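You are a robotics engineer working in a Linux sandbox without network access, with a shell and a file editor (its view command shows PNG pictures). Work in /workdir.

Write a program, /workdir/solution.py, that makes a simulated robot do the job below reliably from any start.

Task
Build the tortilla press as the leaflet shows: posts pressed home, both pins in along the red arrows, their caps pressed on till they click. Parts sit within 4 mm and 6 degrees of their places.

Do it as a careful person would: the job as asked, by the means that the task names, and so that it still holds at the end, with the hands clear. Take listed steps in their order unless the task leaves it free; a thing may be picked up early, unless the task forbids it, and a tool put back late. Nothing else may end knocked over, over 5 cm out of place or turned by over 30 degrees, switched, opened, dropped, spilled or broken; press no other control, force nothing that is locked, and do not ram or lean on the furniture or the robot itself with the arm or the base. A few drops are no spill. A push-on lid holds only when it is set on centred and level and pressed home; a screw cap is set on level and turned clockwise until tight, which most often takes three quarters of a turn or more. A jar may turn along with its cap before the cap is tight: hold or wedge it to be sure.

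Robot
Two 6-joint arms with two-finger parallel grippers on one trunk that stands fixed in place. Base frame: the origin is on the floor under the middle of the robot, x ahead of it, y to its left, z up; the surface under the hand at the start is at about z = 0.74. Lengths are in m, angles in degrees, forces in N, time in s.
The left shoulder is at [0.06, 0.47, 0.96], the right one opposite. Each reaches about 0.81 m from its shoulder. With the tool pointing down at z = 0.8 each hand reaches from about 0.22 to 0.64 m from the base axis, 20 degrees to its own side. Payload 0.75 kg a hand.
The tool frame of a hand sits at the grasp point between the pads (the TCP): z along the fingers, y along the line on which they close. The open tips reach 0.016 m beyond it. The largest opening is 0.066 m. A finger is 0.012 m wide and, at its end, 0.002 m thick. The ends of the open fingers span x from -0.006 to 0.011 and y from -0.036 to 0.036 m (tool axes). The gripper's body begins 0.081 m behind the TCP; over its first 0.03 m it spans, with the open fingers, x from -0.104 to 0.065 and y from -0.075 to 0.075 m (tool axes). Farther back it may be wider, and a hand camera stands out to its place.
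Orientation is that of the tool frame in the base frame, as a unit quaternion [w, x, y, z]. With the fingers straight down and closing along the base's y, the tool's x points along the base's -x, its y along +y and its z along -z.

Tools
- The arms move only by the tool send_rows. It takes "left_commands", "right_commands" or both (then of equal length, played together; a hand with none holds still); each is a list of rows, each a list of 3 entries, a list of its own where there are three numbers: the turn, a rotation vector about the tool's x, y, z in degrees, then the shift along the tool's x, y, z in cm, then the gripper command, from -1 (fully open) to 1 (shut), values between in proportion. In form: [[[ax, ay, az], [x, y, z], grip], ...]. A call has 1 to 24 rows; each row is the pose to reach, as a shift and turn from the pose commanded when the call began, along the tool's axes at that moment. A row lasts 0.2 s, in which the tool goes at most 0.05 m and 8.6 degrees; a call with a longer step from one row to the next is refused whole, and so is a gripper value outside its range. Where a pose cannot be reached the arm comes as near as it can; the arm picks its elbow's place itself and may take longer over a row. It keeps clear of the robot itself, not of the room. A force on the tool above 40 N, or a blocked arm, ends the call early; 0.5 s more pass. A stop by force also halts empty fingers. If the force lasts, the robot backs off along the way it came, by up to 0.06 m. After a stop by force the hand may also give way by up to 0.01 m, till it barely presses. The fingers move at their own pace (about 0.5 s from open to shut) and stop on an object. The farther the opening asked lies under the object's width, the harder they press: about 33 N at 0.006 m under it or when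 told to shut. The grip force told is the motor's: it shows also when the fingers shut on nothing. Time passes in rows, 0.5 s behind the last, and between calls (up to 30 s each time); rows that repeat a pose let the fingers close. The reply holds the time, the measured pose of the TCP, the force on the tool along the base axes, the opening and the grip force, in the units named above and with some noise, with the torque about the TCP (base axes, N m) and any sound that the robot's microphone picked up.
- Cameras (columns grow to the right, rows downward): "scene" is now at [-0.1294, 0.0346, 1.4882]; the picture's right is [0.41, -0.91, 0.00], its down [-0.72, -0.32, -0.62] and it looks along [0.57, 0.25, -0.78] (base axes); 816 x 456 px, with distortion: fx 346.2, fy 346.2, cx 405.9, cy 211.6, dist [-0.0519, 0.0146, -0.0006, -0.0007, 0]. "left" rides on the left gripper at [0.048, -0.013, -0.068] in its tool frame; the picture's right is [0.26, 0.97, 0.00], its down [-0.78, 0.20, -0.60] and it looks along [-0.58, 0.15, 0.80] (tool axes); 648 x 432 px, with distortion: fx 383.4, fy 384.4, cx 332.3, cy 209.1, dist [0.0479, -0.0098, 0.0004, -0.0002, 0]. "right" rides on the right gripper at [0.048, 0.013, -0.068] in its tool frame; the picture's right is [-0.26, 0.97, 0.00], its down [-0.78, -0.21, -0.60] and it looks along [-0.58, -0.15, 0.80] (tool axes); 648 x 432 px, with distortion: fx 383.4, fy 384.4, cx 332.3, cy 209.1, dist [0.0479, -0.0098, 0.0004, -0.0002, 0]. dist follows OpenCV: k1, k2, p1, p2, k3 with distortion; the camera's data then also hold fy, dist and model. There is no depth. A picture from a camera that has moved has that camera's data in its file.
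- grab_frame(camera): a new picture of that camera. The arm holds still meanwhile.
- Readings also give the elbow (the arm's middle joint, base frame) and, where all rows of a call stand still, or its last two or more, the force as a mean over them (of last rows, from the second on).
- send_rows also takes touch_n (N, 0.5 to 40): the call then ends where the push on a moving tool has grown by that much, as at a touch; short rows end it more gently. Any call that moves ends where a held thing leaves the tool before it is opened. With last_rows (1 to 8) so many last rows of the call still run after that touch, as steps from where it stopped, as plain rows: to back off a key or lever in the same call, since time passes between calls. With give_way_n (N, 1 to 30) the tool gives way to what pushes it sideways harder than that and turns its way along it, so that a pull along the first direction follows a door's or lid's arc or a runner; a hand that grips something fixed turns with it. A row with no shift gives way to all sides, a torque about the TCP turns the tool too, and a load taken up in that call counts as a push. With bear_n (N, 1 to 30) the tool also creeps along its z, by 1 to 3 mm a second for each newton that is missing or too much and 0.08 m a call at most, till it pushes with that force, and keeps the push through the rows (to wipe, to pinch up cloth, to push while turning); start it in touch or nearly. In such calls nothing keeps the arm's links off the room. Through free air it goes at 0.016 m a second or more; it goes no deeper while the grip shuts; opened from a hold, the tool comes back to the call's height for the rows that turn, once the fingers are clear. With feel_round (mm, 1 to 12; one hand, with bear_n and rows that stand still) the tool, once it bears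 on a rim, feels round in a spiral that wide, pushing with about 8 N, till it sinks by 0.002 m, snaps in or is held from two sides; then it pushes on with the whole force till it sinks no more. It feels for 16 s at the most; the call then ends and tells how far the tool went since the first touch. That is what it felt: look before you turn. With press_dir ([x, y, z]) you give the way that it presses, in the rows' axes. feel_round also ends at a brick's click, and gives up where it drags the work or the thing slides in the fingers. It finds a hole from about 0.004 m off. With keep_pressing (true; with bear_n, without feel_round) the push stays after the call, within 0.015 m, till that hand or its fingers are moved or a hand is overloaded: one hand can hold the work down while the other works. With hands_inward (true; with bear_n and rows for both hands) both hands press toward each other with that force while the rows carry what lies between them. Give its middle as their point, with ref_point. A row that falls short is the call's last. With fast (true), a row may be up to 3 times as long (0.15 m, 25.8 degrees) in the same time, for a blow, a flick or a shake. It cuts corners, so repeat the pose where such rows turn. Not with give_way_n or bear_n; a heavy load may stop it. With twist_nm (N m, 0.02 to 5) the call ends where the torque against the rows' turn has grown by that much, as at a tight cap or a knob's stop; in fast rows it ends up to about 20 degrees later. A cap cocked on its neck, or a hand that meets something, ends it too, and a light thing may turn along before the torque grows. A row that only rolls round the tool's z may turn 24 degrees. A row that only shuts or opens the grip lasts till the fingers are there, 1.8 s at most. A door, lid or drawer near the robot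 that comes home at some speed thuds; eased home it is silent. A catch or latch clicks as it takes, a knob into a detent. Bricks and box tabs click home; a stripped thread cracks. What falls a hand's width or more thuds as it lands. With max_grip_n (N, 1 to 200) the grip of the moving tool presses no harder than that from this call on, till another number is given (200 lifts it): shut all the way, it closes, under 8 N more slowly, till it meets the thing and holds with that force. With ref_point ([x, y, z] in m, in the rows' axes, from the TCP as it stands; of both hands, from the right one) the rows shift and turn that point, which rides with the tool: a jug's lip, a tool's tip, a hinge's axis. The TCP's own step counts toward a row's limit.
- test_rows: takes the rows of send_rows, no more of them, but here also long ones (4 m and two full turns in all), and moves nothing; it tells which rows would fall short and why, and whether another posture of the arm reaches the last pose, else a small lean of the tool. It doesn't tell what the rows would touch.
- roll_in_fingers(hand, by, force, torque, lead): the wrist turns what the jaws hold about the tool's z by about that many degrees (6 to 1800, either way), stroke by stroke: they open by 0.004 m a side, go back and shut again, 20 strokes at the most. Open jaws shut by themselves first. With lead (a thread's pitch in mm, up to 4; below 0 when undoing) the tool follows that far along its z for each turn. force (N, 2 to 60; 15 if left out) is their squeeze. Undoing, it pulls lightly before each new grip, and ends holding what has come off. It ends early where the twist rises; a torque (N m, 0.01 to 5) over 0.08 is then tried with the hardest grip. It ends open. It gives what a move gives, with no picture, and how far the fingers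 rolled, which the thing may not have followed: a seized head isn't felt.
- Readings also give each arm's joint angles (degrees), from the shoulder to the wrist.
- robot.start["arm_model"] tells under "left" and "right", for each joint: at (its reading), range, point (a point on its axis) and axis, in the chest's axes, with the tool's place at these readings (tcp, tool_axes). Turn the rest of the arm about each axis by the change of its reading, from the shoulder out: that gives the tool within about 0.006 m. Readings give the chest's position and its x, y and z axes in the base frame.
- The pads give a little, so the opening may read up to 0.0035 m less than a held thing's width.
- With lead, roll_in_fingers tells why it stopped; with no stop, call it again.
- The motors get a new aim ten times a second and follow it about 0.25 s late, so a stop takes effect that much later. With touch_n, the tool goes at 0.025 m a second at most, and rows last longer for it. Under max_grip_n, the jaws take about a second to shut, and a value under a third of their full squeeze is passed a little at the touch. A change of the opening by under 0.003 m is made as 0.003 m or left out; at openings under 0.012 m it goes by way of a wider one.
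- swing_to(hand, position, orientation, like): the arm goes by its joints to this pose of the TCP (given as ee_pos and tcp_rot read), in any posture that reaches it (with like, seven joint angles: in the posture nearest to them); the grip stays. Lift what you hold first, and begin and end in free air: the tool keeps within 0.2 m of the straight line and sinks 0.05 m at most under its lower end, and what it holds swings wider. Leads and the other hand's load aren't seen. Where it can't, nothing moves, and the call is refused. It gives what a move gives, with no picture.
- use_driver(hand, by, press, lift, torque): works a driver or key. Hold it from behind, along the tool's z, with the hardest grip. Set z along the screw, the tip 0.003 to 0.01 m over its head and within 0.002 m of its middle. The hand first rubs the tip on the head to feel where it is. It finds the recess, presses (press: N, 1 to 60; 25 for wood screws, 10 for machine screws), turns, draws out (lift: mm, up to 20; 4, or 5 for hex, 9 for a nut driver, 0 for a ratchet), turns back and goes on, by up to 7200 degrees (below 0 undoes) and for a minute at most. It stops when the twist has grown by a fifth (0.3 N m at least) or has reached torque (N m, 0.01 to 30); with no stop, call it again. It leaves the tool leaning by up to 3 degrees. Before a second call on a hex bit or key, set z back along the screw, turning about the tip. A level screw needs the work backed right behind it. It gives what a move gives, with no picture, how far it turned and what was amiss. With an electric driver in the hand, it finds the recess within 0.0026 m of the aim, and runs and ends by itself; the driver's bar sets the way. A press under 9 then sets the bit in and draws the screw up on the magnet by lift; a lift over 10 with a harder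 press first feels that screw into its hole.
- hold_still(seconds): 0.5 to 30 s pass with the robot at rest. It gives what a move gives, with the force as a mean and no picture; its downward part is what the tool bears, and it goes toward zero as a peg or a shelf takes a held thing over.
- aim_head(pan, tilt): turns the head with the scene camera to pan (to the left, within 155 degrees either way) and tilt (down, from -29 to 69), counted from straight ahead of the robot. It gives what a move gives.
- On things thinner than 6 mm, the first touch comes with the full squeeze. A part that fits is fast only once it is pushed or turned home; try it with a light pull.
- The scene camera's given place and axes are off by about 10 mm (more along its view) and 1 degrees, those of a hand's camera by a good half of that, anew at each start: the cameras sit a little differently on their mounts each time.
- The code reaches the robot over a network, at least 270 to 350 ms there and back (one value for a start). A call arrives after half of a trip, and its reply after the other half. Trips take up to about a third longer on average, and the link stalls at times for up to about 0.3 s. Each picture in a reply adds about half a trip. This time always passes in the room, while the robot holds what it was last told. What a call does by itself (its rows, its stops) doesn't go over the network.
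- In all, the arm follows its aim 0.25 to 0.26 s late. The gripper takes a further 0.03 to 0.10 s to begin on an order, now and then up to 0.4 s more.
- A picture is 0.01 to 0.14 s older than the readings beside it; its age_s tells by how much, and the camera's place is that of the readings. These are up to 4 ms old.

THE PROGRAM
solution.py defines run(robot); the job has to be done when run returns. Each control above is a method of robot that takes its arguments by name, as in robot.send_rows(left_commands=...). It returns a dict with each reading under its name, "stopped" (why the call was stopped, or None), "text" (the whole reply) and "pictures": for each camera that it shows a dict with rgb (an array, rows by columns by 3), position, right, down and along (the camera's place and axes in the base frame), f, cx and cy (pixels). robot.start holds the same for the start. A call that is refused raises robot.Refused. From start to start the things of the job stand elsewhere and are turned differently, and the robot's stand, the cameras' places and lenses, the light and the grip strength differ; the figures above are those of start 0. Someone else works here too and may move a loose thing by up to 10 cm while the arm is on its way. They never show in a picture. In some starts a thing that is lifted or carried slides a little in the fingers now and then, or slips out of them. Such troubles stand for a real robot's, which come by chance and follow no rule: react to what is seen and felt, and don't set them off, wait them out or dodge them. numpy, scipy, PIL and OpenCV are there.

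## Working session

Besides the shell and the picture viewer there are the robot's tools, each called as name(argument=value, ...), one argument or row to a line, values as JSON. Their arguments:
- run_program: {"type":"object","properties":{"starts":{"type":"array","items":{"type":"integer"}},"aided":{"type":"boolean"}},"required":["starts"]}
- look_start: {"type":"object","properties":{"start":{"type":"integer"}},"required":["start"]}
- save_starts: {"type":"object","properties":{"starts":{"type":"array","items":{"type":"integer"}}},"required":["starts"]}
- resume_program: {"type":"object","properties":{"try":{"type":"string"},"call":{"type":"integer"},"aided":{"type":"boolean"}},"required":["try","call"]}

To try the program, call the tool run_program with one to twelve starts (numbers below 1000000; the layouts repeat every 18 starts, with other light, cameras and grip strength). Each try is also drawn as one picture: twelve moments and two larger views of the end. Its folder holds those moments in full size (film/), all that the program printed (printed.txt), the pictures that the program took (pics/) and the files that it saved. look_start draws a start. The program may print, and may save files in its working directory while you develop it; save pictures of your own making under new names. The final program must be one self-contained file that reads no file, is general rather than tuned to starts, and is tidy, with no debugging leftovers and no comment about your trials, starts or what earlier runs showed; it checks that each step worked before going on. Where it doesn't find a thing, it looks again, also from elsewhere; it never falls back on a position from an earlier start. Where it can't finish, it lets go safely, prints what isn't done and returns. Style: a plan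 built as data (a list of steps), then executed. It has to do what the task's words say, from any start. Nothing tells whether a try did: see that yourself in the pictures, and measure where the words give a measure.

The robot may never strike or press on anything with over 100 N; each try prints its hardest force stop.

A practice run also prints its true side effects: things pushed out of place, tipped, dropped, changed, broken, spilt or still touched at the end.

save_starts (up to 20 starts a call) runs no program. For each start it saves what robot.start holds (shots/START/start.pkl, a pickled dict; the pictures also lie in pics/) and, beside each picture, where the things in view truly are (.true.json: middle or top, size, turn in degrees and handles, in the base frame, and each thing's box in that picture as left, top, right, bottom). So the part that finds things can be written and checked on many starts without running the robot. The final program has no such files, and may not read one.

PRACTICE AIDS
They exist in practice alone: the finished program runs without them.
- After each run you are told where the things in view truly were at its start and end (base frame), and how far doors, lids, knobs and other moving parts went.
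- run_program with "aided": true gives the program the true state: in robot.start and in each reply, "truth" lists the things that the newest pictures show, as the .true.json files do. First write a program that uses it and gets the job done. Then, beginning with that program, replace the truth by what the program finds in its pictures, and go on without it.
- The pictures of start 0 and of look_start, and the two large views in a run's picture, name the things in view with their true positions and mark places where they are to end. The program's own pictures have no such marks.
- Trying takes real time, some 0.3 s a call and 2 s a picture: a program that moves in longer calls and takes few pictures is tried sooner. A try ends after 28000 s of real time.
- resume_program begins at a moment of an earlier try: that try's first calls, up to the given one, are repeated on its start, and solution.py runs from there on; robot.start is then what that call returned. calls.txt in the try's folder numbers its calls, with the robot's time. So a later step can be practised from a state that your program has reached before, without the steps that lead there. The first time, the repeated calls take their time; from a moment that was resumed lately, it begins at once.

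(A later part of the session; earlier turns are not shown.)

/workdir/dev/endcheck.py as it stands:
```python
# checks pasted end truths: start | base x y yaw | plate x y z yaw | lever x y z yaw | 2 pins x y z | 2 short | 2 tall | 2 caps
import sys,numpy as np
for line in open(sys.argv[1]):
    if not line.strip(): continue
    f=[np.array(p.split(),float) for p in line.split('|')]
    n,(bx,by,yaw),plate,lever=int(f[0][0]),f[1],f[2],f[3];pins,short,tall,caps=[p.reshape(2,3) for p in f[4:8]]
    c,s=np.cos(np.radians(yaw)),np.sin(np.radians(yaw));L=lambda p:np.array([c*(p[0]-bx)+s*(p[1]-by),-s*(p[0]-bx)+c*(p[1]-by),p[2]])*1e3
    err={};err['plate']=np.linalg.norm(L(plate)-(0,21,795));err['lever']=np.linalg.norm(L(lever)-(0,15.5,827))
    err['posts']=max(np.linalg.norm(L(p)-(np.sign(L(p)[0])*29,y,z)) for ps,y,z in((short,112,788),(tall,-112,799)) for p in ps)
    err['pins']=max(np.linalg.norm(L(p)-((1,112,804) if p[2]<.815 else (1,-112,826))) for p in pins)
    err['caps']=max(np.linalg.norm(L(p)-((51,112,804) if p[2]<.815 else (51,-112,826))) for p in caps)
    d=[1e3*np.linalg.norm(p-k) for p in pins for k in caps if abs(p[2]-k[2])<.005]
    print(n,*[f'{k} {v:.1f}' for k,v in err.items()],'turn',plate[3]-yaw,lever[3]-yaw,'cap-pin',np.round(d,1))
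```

run_program(
  starts=[366,367,368,369,370,371,372,373,374,375,376,377],
)

```text
start 366: the program ran to its end; ended at 1252 s after 672 calls; force stops 0; side effects: none; picture: runs/033_start366/film.png
truly, at the start (base frame, m): tortilla press base middle [0.455, 0.037, 0.757], turned -97.0 degrees; press plate middle [0.526, 0.259, 0.761], turned -101.0 degrees; lever middle [0.41, 0.452, 0.751], turned -77.0 degrees; steel pin middle [0.409, -0.197, 0.757], turned 9.0 degrees; steel pin middle [0.361, -0.205, 0.757], turned 9.0 degrees; short post middle [0.27, -0.108, 0.75], turned 88.0 degrees; short post middle [0.585, -0.149, 0.75], turned -158.0 degrees; tall post middle [0.269, 0.012, 0.75], turned -142.0 degrees; tall post middle [0.5, -0.142, 0.75], turned 71.0 degrees; red cap middle [0.424, -0.29, 0.756], turned 9.0 degrees; red cap middle [0.377, -0.298, 0.756], turned 9.0 degrees; pin rest middle [0.39, -0.227, 0.748], turned -81.0 degrees
truly, at the end (base frame, m): tortilla press base middle [0.394, 0.04, 0.757], turned -95.0 degrees; press plate middle [0.416, 0.038, 0.795], turned -95.0 degrees; lever middle [0.409, 0.039, 0.827], turned -95.0 degrees; steel pin middle [0.506, 0.029, 0.804], turned -5.0 degrees; steel pin middle [0.283, 0.05, 0.826], turned -5.0 degrees; short post middle [0.509, 0.058, 0.788], turned -95.0 degrees; short post middle [0.503, 0.0, 0.788], turned -95.0 degrees; tall post middle [0.28, 0.021, 0.799], turned 85.0 degrees; tall post middle [0.286, 0.079, 0.799], turned -95.0 degrees; red cap middle [0.279, 0.0, 0.826], turned 175.0 degrees; red cap middle [0.501, -0.021, 0.804], turned -5.0 degrees; pin rest middle [0.388, -0.227, 0.748], turned -80.0 degrees
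The press is built.

start 367: the program ran to its end; ended at 1173 s after 615 calls; force stops 0; side effects: none; picture: runs/033_start367/film.png
truly, at the start (base frame, m): tortilla press base middle [0.442, -0.034, 0.757], turned -101.0 degrees; press plate middle [0.512, 0.202, 0.761], turned -90.0 degrees; lever middle [0.459, 0.385, 0.751], turned -95.0 degrees; steel pin middle [0.487, -0.229, 0.757], turned 10.0 degrees; steel pin middle [0.439, -0.238, 0.757], turned 10.0 degrees; short post middle [0.294, -0.401, 0.75], turned -114.0 degrees; short post middle [0.586, -0.216, 0.75], turned 24.0 degrees; tall post middle [0.338, -0.274, 0.75], turned 59.0 degrees; tall post middle [0.639, -0.405, 0.75], turned 161.0 degrees; red cap middle [0.504, -0.322, 0.756], turned 10.0 degrees; red cap middle [0.456, -0.33, 0.756], turned 10.0 degrees; pin rest middle [0.468, -0.259, 0.748], turned -80.0 degrees
truly, at the end (base frame, m): tortilla press base middle [0.377, -0.024, 0.757], turned -103.0 degrees; press plate middle [0.398, -0.028, 0.795], turned -103.0 degrees; lever middle [0.392, -0.028, 0.827], turned -102.0 degrees; steel pin middle [0.268, 0.0, 0.826], turned -12.0 degrees; steel pin middle [0.487, -0.048, 0.804], turned -13.0 degrees; short post middle [0.493, -0.02, 0.788], turned -103.0 degrees; short post middle [0.48, -0.076, 0.788], turned -103.0 degrees; tall post middle [0.274, 0.029, 0.799], turned -102.0 degrees; tall post middle [0.262, -0.028, 0.799], turned 77.0 degrees; red cap middle [0.257, -0.049, 0.826], turned 168.0 degrees; red cap middle [0.476, -0.096, 0.804], turned -13.0 degrees
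The press is built.

start 368: the program ran to its end; ended at 1222 s after 644 calls; force stops 0; side effects: none; picture: runs/033_start368/film.png
truly, at the start (base frame, m): tortilla press base middle [0.498, -0.068, 0.757], turned -93.0 degrees; press plate middle [0.577, 0.131, 0.761], turned -88.0 degrees; lever middle [0.562, 0.302, 0.751], turned -71.0 degrees; steel pin middle [0.463, -0.326, 0.757], turned -28.0 degrees; steel pin middle [0.42, -0.303, 0.757], turned -28.0 degrees; short post middle [0.504, -0.2, 0.75], turned 179.0 degrees; short post middle [0.724, -0.287, 0.75], turned 95.0 degrees; tall post middle [0.617, -0.272, 0.75], turned 76.0 degrees; tall post middle [0.381, -0.231, 0.75], turned -158.0 degrees; red cap middle [0.418, -0.409, 0.756], turned -28.0 degrees; red cap middle [0.376, -0.386, 0.756], turned -28.0 degrees; pin rest middle [0.43, -0.338, 0.748], turned -118.0 degrees
truly, at the end (base frame, m): tortilla press base middle [0.407, 0.026, 0.757], turned -86.0 degrees; press plate middle [0.428, 0.028, 0.795], turned -86.0 degrees; lever middle [0.423, 0.027, 0.827], turned -86.0 degrees; steel pin middle [0.519, 0.034, 0.804], turned 4.0 degrees; steel pin middle [0.296, 0.017, 0.826], turned 4.0 degrees; short post middle [0.517, 0.063, 0.788], turned -86.0 degrees; short post middle [0.521, 0.006, 0.788], turned -86.0 degrees; tall post middle [0.293, 0.046, 0.799], turned -86.0 degrees; tall post middle [0.298, -0.011, 0.799], turned -86.0 degrees; red cap middle [0.522, -0.016, 0.804], turned 4.0 degrees; red cap middle [0.299, -0.033, 0.826], turned -176.0 degrees; pin rest middle [0.427, -0.337, 0.748], turned -119.0 degrees
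The press is built.

start 369: the program ran to its end; ended at 1266 s after 672 calls; force stops 0; side effects: none; picture: runs/033_start369/film.png
truly, at the start (base frame, m): tortilla press base middle [0.526, -0.047, 0.757], turned 89.0 degrees; press plate middle [0.452, 0.201, 0.761], turned 94.0 degrees; lever middle [0.573, 0.355, 0.751], turned -88.0 degrees; steel pin middle [0.342, -0.244, 0.757], turned -1.0 degrees; steel pin middle [0.294, -0.244, 0.757], turned -1.0 degrees; short post middle [0.464, -0.196, 0.75], turned 55.0 degrees; short post middle [0.633, -0.203, 0.75], turned -107.0 degrees; tall post middle [0.542, -0.198, 0.75], turned 57.0 degrees; tall post middle [0.562, -0.377, 0.75], turned 89.0 degrees; red cap middle [0.341, -0.338, 0.756], turned -1.0 degrees; red cap middle [0.293, -0.338, 0.756], turned -1.0 degrees; pin rest middle [0.318, -0.27, 0.748], turned -91.0 degrees
truly, at the end (base frame, m): tortilla press base middle [0.367, -0.002, 0.757], turned 74.0 degrees; press plate middle [0.347, 0.005, 0.795], turned 74.0 degrees; lever middle [0.352, 0.002, 0.827], turned 74.0 degrees; steel pin middle [0.475, -0.032, 0.826], turned -16.0 degrees; steel pin middle [0.259, 0.029, 0.804], turned 164.0 degrees; short post middle [0.267, 0.057, 0.788], turned -106.0 degrees; short post middle [0.251, 0.001, 0.788], turned -106.0 degrees; tall post middle [0.483, -0.005, 0.799], turned -106.0 degrees; tall post middle [0.466, -0.061, 0.799], turned -107.0 degrees; red cap middle [0.273, 0.077, 0.804], turned -16.0 degrees; red cap middle [0.489, 0.016, 0.826], turned 164.0 degrees; pin rest middle [0.318, -0.27, 0.748], turned -90.0 degrees
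lever cap: the cap did not click
The press is built.

start 370: the program ran to its end; ended at 1316 s after 676 calls; force stops 0; side effects: none; picture: runs/033_start370/film.png
truly, at the start (base frame, m): tortilla press base middle [0.542, -0.054, 0.757], turned -100.0 degrees; press plate middle [0.586, 0.206, 0.761], turned 156.0 degrees; lever middle [0.59, 0.388, 0.751], turned -83.0 degrees; steel pin middle [0.421, -0.265, 0.757], turned -17.0 degrees; steel pin middle [0.375, -0.251, 0.757], turned -17.0 degrees; short post middle [0.667, -0.348, 0.75], turned 13.0 degrees; short post middle [0.535, -0.339, 0.75], turned -1.0 degrees; tall post middle [0.529, -0.227, 0.75], turned 168.0 degrees; tall post middle [0.661, -0.244, 0.75], turned -156.0 degrees; red cap middle [0.394, -0.355, 0.756], turned -17.0 degrees; red cap middle [0.348, -0.341, 0.756], turned -17.0 degrees; pin rest middle [0.391, -0.283, 0.748], turned -107.0 degrees
truly, at the end (base frame, m): tortilla press base middle [0.411, -0.012, 0.757], turned -98.0 degrees; press plate middle [0.432, -0.016, 0.795], turned -98.0 degrees; lever middle [0.426, -0.015, 0.827], turned -98.0 degrees; steel pin middle [0.3, 0.002, 0.826], turned -8.0 degrees; steel pin middle [0.522, -0.028, 0.804], turned -9.0 degrees; short post middle [0.517, -0.057, 0.788], turned -98.0 degrees; short post middle [0.526, 0.001, 0.788], turned -98.0 degrees; tall post middle [0.304, 0.032, 0.799], turned -98.0 degrees; tall post middle [0.296, -0.025, 0.799], turned -99.0 degrees; red cap middle [0.293, -0.047, 0.826], turned 172.0 degrees; red cap middle [0.514, -0.078, 0.804], turned -8.0 degrees; pin rest middle [0.388, -0.283, 0.748], turned -107.0 degrees
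plate: the plate did not come along
plate: the plate is 0.1 mm short of its place and 2.7 mm aside
The press is built.

start 371: the program ran to its end; ended at 1161 s after 617 calls; force stops 0; side effects: none; picture: runs/033_start371/film.png
truly, at the start (base frame, m): tortilla press base middle [0.512, 0.029, 0.757], turned -93.0 degrees; press plate middle [0.571, 0.23, 0.761], turned -90.0 degrees; lever middle [0.579, 0.423, 0.751], turned 120.0 degrees; steel pin middle [0.469, -0.21, 0.757], turned -8.0 degrees; steel pin middle [0.421, -0.203, 0.757], turned -8.0 degrees; short post middle [0.393, -0.103, 0.75], turned -15.0 degrees; short post middle [0.553, -0.336, 0.75], turned 144.0 degrees; tall post middle [0.685, -0.131, 0.75], turned 54.0 degrees; tall post middle [0.668, -0.224, 0.75], turned 7.0 degrees; red cap middle [0.455, -0.303, 0.756], turned -8.0 degrees; red cap middle [0.408, -0.296, 0.756], turned -8.0 degrees; pin rest middle [0.442, -0.233, 0.748], turned -98.0 degrees
truly, at the end (base frame, m): tortilla press base middle [0.423, 0.012, 0.757], turned -80.0 degrees; press plate middle [0.444, 0.016, 0.795], turned -80.0 degrees; lever middle [0.438, 0.015, 0.827], turned -79.0 degrees; steel pin middle [0.534, 0.031, 0.804], turned 10.0 degrees; steel pin middle [0.313, -0.009, 0.826], turned 10.0 degrees; short post middle [0.528, 0.061, 0.788], turned -80.0 degrees; short post middle [0.538, 0.003, 0.788], turned -80.0 degrees; tall post middle [0.318, -0.037, 0.799], turned -80.0 degrees; tall post middle [0.308, 0.02, 0.799], turned -80.0 degrees; red cap middle [0.322, -0.059, 0.826], turned 11.0 degrees; red cap middle [0.543, -0.018, 0.804], turned 10.0 degrees
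The press is built.

start 372: the program ran to its end; ended at 1119 s after 578 calls; force stops 0; side effects: none; picture: runs/033_start372/film.png
truly, at the start (base frame, m): tortilla press base middle [0.411, 0.021, 0.757], turned -91.0 degrees; press plate middle [0.496, 0.238, 0.761], turned -81.0 degrees; lever middle [0.51, 0.428, 0.751], turned -82.0 degrees; steel pin middle [0.412, -0.149, 0.757], turned 15.0 degrees; steel pin middle [0.366, -0.161, 0.757], turned 15.0 degrees; short post middle [0.492, -0.341, 0.75], turned 3.0 degrees; short post middle [0.385, -0.372, 0.75], turned 116.0 degrees; tall post middle [0.254, -0.166, 0.75], turned -77.0 degrees; tall post middle [0.665, -0.19, 0.75], turned 21.0 degrees; red cap middle [0.436, -0.24, 0.756], turned 15.0 degrees; red cap middle [0.39, -0.252, 0.756], turned 15.0 degrees; pin rest middle [0.396, -0.18, 0.748], turned -75.0 degrees
truly, at the end (base frame, m): tortilla press base middle [0.411, 0.021, 0.757], turned -91.0 degrees; press plate middle [0.432, 0.022, 0.795], turned -91.0 degrees; lever middle [0.426, 0.021, 0.827], turned -90.0 degrees; steel pin middle [0.522, 0.018, 0.804], turned -1.0 degrees; steel pin middle [0.299, 0.021, 0.826], turned -1.0 degrees; short post middle [0.522, -0.01, 0.788], turned -91.0 degrees; short post middle [0.523, 0.048, 0.788], turned 89.0 degrees; tall post middle [0.298, -0.007, 0.799], turned -91.0 degrees; tall post middle [0.299, 0.051, 0.799], turned -91.0 degrees; red cap middle [0.521, -0.032, 0.804], turned -1.0 degrees; red cap middle [0.298, -0.029, 0.826], turned 179.0 degrees
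second tall post: the tall post lies otherwise than expected
plate: the plate slipped out of the left hand
The press is built.

start 373: the program ran to its end; ended at 1173 s after 604 calls; force stops 0; side effects: none; picture: runs/033_start373/film.png
truly, at the start (base frame, m): tortilla press base middle [0.376, -0.049, 0.757], turned -106.0 degrees; press plate middle [0.355, 0.207, 0.761], turned -98.0 degrees; lever middle [0.392, 0.418, 0.751], turned -62.0 degrees; steel pin middle [0.365, -0.259, 0.757], turned -6.0 degrees; steel pin middle [0.317, -0.254, 0.757], turned -6.0 degrees; short post middle [0.449, -0.247, 0.75], turned 167.0 degrees; short post middle [0.469, -0.45, 0.75], turned -171.0 degrees; tall post middle [0.361, -0.453, 0.75], turned -177.0 degrees; tall post middle [0.564, -0.284, 0.75], turned 131.0 degrees; red cap middle [0.354, -0.352, 0.756], turned -6.0 degrees; red cap middle [0.306, -0.347, 0.756], turned -6.0 degrees; pin rest middle [0.339, -0.282, 0.748], turned -96.0 degrees
truly, at the end (base frame, m): tortilla press base middle [0.375, -0.009, 0.757], turned -85.0 degrees; press plate middle [0.396, -0.006, 0.795], turned -85.0 degrees; lever middle [0.391, -0.007, 0.827], turned -84.0 degrees; steel pin middle [0.487, 0.001, 0.804], turned -175.0 degrees; steel pin middle [0.264, -0.019, 0.826], turned 5.0 degrees; short post middle [0.489, -0.028, 0.788], turned -85.0 degrees; short post middle [0.484, 0.03, 0.788], turned -85.0 degrees; tall post middle [0.261, 0.011, 0.799], turned -85.0 degrees; tall post middle [0.266, -0.047, 0.799], turned -85.0 degrees; red cap middle [0.268, -0.069, 0.826], turned 5.0 degrees; red cap middle [0.491, -0.049, 0.804], turned 5.0 degrees; pin rest middle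 [0.337, -0.282, 0.748], turned -97.0 degrees
second tall post: the tall post slipped out of the right hand
plate: the plate slipped out of the left hand
The press is built.

start 374: the program ran to its end; ended at 1312 s after 689 calls; force stops 0; side effects: none; picture: runs/033_start374/film.png
truly, at the start (base frame, m): tortilla press base middle [0.349, 0.084, 0.757], turned -93.0 degrees; press plate middle [0.392, 0.285, 0.761], turned -91.0 degrees; lever middle [0.419, 0.524, 0.751], turned -40.0 degrees; steel pin middle [0.285, -0.167, 0.757], turned 2.0 degrees; steel pin middle [0.237, -0.169, 0.757], turned 2.0 degrees; short post middle [0.578, -0.008, 0.75], turned 17.0 degrees; short post middle [0.323, -0.058, 0.75], turned 0.0 degrees; tall post middle [0.484, -0.212, 0.75], turned -19.0 degrees; tall post middle [0.43, -0.1, 0.75], turned -170.0 degrees; red cap middle [0.288, -0.261, 0.756], turned 2.0 degrees; red cap middle [0.24, -0.263, 0.756], turned 2.0 degrees; pin rest middle [0.263, -0.194, 0.748], turned -88.0 degrees
truly, at the end (base frame, m): tortilla press base middle [0.356, 0.008, 0.757], turned -90.0 degrees; press plate middle [0.377, 0.01, 0.795], turned -91.0 degrees; lever middle [0.372, 0.009, 0.827], turned -89.0 degrees; steel pin middle [0.468, 0.007, 0.804], turned 0.0 degrees; steel pin middle [0.245, 0.008, 0.826], turned 0.0 degrees; short post middle [0.468, -0.021, 0.788], turned -90.0 degrees; short post middle [0.469, 0.037, 0.788], turned -90.0 degrees; tall post middle [0.244, -0.02, 0.799], turned 90.0 degrees; tall post middle [0.245, 0.038, 0.799], turned 90.0 degrees; red cap middle [0.468, -0.043, 0.804], turned 0.0 degrees; red cap middle [0.245, -0.042, 0.826], turned 180.0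 degrees; pin rest middle [0.262, -0.195, 0.748], turned -88.0 degrees
The press is built.

start 375: the program ran to its end; ended at 1205 s after 639 calls; force stops 0; side effects: none; picture: runs/033_start375/film.png
truly, at the start (base frame, m): tortilla press base middle [0.492, 0.063, 0.757], turned 98.0 degrees; press plate middle [0.489, 0.279, 0.761], turned -88.0 degrees; lever middle [0.478, 0.464, 0.751], turned -86.0 degrees; steel pin middle [0.352, -0.126, 0.757], turned 18.0 degrees; steel pin middle [0.306, -0.141, 0.757], turned 18.0 degrees; short post middle [0.514, -0.127, 0.75], turned 172.0 degrees; short post middle [0.495, -0.264, 0.75], turned -92.0 degrees; tall post middle [0.617, -0.255, 0.75], turned 128.0 degrees; tall post middle [0.411, -0.356, 0.75], turned -134.0 degrees; red cap middle [0.381, -0.215, 0.756], turned 18.0 degrees; red cap middle [0.336, -0.23, 0.756], turned 18.0 degrees; pin rest middle [0.338, -0.158, 0.748], turned -72.0 degrees
truly, at the end (base frame, m): tortilla press base middle [0.388, 0.031, 0.757], turned 89.0 degrees; press plate middle [0.367, 0.032, 0.795], turned 89.0 degrees; lever middle [0.373, 0.031, 0.827], turned 89.0 degrees; steel pin middle [0.501, 0.03, 0.826], turned -1.0 degrees; steel pin middle [0.277, 0.033, 0.804], turned -1.0 degrees; short post middle [0.276, 0.005, 0.788], turned -91.0 degrees; short post middle [0.277, 0.063, 0.788], turned -91.0 degrees; tall post middle [0.5, 0.0, 0.799], turned -92.0 degrees; tall post middle [0.501, 0.058, 0.799], turned -91.0 degrees; red cap middle [0.502, 0.08, 0.826], turned -1.0 degrees; red cap middle [0.278, 0.083, 0.804], turned -1.0 degrees
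bring the base within reach: the base is not where it was
The press is built.

start 376: the program ran to its end; ended at 1326 s after 699 calls; force stops 0; side effects: none; picture: runs/033_start376/film.png
truly, at the start (base frame, m): tortilla press base middle [0.402, 0.14, 0.757], turned 90.0 degrees; press plate middle [0.451, 0.35, 0.761], turned -86.0 degrees; lever middle [0.353, 0.522, 0.751], turned -77.0 degrees; steel pin middle [0.396, -0.087, 0.757], turned -15.0 degrees; steel pin middle [0.349, -0.074, 0.757], turned -15.0 degrees; short post middle [0.535, -0.019, 0.75], turned -42.0 degrees; short post middle [0.549, -0.164, 0.75], turned 124.0 degrees; tall post middle [0.254, -0.047, 0.75], turned -100.0 degrees; tall post middle [0.433, -0.257, 0.75], turned 161.0 degrees; red cap middle [0.371, -0.178, 0.756], turned -15.0 degrees; red cap middle [0.325, -0.165, 0.756], turned -15.0 degrees; pin rest middle [0.366, -0.106, 0.748], turned -105.0 degrees
truly, at the end (base frame, m): tortilla press base middle [0.394, 0.064, 0.757], turned 75.0 degrees; press plate middle [0.373, 0.069, 0.795], turned 75.0 degrees; lever middle [0.379, 0.068, 0.827], turned 75.0 degrees; steel pin middle [0.286, 0.093, 0.804], turned -14.0 degrees; steel pin middle [0.502, 0.036, 0.826], turned 166.0 degrees; short post middle [0.293, 0.12, 0.788], turned -104.0 degrees; short post middle [0.278, 0.064, 0.788], turned -105.0 degrees; tall post middle [0.509, 0.063, 0.799], turned -105.0 degrees; tall post middle [0.495, 0.007, 0.799], turned -105.0 degrees; red cap middle [0.298, 0.141, 0.804], turned 166.0 degrees; red cap middle [0.515, 0.085, 0.826], turned 166.0 degrees
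lever: the lever is -0.1 mm short of its place and 2.6 mm aside
The press is built.

start 377: the program ran to its end; ended at 1257 s after 667 calls; force stops 0; side effects: none; picture: runs/033_start377/film.png
truly, at the start (base frame, m): tortilla press base middle [0.434, -0.102, 0.757], turned -97.0 degrees; press plate middle [0.428, 0.142, 0.761], turned -98.0 degrees; lever middle [0.422, 0.318, 0.751], turned -74.0 degrees; steel pin middle [0.398, -0.284, 0.757], turned 4.0 degrees; steel pin middle [0.35, -0.288, 0.757], turned 4.0 degrees; short post middle [0.638, -0.157, 0.75], turned 171.0 degrees; short post middle [0.501, -0.346, 0.75], turned -32.0 degrees; tall post middle [0.612, -0.407, 0.75], turned 14.0 degrees; tall post middle [0.362, -0.475, 0.75], turned 58.0 degrees; red cap middle [0.404, -0.378, 0.756], turned 4.0 degrees; red cap middle [0.356, -0.381, 0.756], turned 4.0 degrees; pin rest middle [0.376, -0.312, 0.748], turned -86.0 degrees
truly, at the end (base frame, m): tortilla press base middle [0.384, -0.034, 0.757], turned -95.0 degrees; press plate middle [0.405, -0.035, 0.795], turned -95.0 degrees; lever middle [0.399, -0.036, 0.827], turned -95.0 degrees; steel pin middle [0.273, -0.025, 0.826], turned -5.0 degrees; steel pin middle [0.495, -0.044, 0.804], turned -5.0 degrees; short post middle [0.493, -0.073, 0.788], turned -96.0 degrees; short post middle [0.498, -0.015, 0.788], turned -95.0 degrees; tall post middle [0.27, -0.053, 0.799], turned -95.0 degrees; tall post middle [0.275, 0.005, 0.799], turned -95.0 degrees; red cap middle [0.491, -0.093, 0.804], turned -5.0 degrees; red cap middle [0.268, -0.074, 0.826], turned 175.0 degrees; pin rest middle [0.374, -0.312, 0.748], turned -86.0 degrees
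first short post: the short post slipped out of the right hand
The press is built.
```

```bash
cd /workdir && cat > /tmp/b033.txt <<'E'
366|0.394 0.04 -95|0.416 0.038 0.795 -95|0.409 0.039 0.827 -95|0.506 0.029 0.804 0.283 0.05 0.826|0.509 0.058 0.788 0.503 0.0 0.788|0.28 0.021 0.799 0.286 0.079 0.799|0.279 0.0 0.826 0.501 -0.021 0.804
367|0.377 -0.024 -103|0.398 -0.028 0.795 -103|0.392 -0.028 0.827 -102|0.268 0.0 0.826 0.487 -0.048 0.804|0.493 -0.02 0.788 0.48 -0.076 0.788|0.274 0.029 0.799 0.262 -0.028 0.799|0.257 -0.049 0.826 0.476 -0.096 0.804
368|0.407 0.026 -86|0.428 0.028 0.795 -86|0.423 0.027 0.827 -86|0.519 0.034 0.804 0.296 0.017 0.826|0.517 0.063 0.788 0.521 0.006 0.788|0.293 0.046 0.799 0.298 -0.011 0.799|0.522 -0.016 0.804 0.299 -0.033 0.826
369|0.367 -0.002 74|0.347 0.005 0.795 74|0.352 0.002 0.827 74|0.475 -0.032 0.826 0.259 0.029 0.804|0.267 0.057 0.788 0.251 0.001 0.788|0.483 -0.005 0.799 0.466 -0.061 0.799|0.273 0.077 0.804 0.489 0.016 0.826
370|0.411 -0.012 -98|0.432 -0.016 0.795 -98|0.426 -0.015 0.827 -98|0.3 0.002 0.826 0.522 -0.028 0.804|0.517 -0.057 0.788 0.526 0.001 0.788|0.304 0.032 0.799 0.296 -0.025 0.799|0.293 -0.047 0.826 0.514 -0.078 0.804
371|0.423 0.012 -80|0.444 0.016 0.795 -80|0.438 0.015 0.827 -79|0.534 0.031 0.804 0.313 -0.009 0.826|0.528 0.061 0.788 0.538 0.003 0.788|0.318 -0.037 0.799 0.308 0.02 0.799|0.322 -0.059 0.826 0.543 -0.018 0.804
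372|0.411 0.021 -91|0.432 0.022 0.795 -91|0.426 0.021 0.827 -90|0.522 0.018 0.804 0.299 0.021 0.826|0.522 -0.01 0.788 0.523 0.048 0.788|0.298 -0.007 0.799 0.299 0.051 0.799|0.521 -0.032 0.804 0.298 -0.029 0.826
373|0.375 -0.009 -85|0.396 -0.006 0.795 -85|0.391 -0.007 0.827 -84|0.487 0.001 0.804 0.264 -0.019 0.826|0.489 -0.028 0.788 0.484 0.03 0.788|0.261 0.011 0.799 0.266 -0.047 0.799|0.268 -0.069 0.826 0.491 -0.049 0.804
374|0.356 0.008 -90|0.377 0.01 0.795 -91|0.372 0.009 0.827 -89|0.468 0.007 0.804 0.245 0.008 0.826|0.468 -0.021 0.788 0.469 0.037 0.788|0.244 -0.02 0.799 0.245 0.038 0.799|0.468 -0.043 0.804 0.245 -0.042 0.826
375|0.388 0.031 89|0.367 0.032 0.795 89|0.373 0.031 0.827 89|0.501 0.03 0.826 0.277 0.033 0.804|0.276 0.005 0.788 0.277 0.063 0.788|0.5 0.0 0.799 0.501 0.058 0.799|0.502 0.08 0.826 0.278 0.083 0.804
376|0.394 0.064 75|0.373 0.069 0.795 75|0.379 0.068 0.827 75|0.286 0.093 0.804 0.502 0.036 0.826|0.293 0.12 0.788 0.278 0.064 0.788|0.509 0.063 0.799 0.495 0.007 0.799|0.298 0.141 0.804 0.515 0.085 0.826
377|0.384 -0.034 -95|0.405 -0.035 0.795 -95|0.399 -0.036 0.827 -95|0.273 -0.025 0.826 0.495 -0.044 0.804|0.493 -0.073 0.788 0.498 -0.015 0.788|0.27 -0.053 0.799 0.275 0.005 0.799|0.491 -0.093 0.804 0.268 -0.074 0.826
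E
python3 dev/endcheck.py /tmp/b033.txt; ls runs/033_start373/film
```

```text
366 plate 1.1 lever 0.6 posts 1.4 pins 1.4 caps 1.5 turn 0.0 0.0 cap-pin [50.2 50.2]
367 plate 0.9 lever 0.5 posts 1.5 pins 2.4 caps 3.2 turn 0.0 1.0 cap-pin [50.2 49.2]
368 plate 0.5 lever 0.5 posts 1.1 pins 1.2 caps 1.1 turn 0.0 0.0 cap-pin [50.1 50.1]
369 plate 1.2 lever 0.3 posts 0.7 pins 1.0 caps 1.0 turn 0.0 0.0 cap-pin [50. 50.]
370 plate 1.1 lever 0.9 posts 1.1 pins 0.6 caps 0.8 turn 0.0 0.0 cap-pin [49.5 50.6]
371 plate 0.5 lever 0.4 posts 1.2 pins 0.8 caps 1.4 turn 0.0 1.0 cap-pin [49.8 50.8]
372 plate 1.4 lever 0.6 posts 1.1 pins 1.0 caps 1.1 turn 0.0 1.0 cap-pin [50. 50.]
373 plate 1.2 lever 0.9 posts 0.9 pins 1.3 caps 1.0 turn 0.0 1.0 cap-pin [50.2 50.2]
374 plate 2.0 lever 1.1 posts 1.4 pins 1.4 caps 1.4 turn -1.0 1.0 cap-pin [50. 50.]
375 plate 0.6 lever 0.6 posts 1.2 pins 1.4 caps 1.4 turn 0.0 0.0 cap-pin [50. 50.]
376 plate 0.8 lever 0.0 posts 1.1 pins 1.0 caps 1.6 turn 0.0 0.0 cap-pin [49.5 50.7]
377 plate 0.8 lever 0.8 posts 0.4 pins 0.9 caps 1.6 turn 0.0 0.0 cap-pin [49.3 49.2]
00_0s.png
01_43s.png
02_75s.png
03_157s.png
04_239s.png
05_341s.png
06_476s.png
07_560s.png
08_685s.png
09_861s.png
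10_1031s.png
11_1173s.png
```

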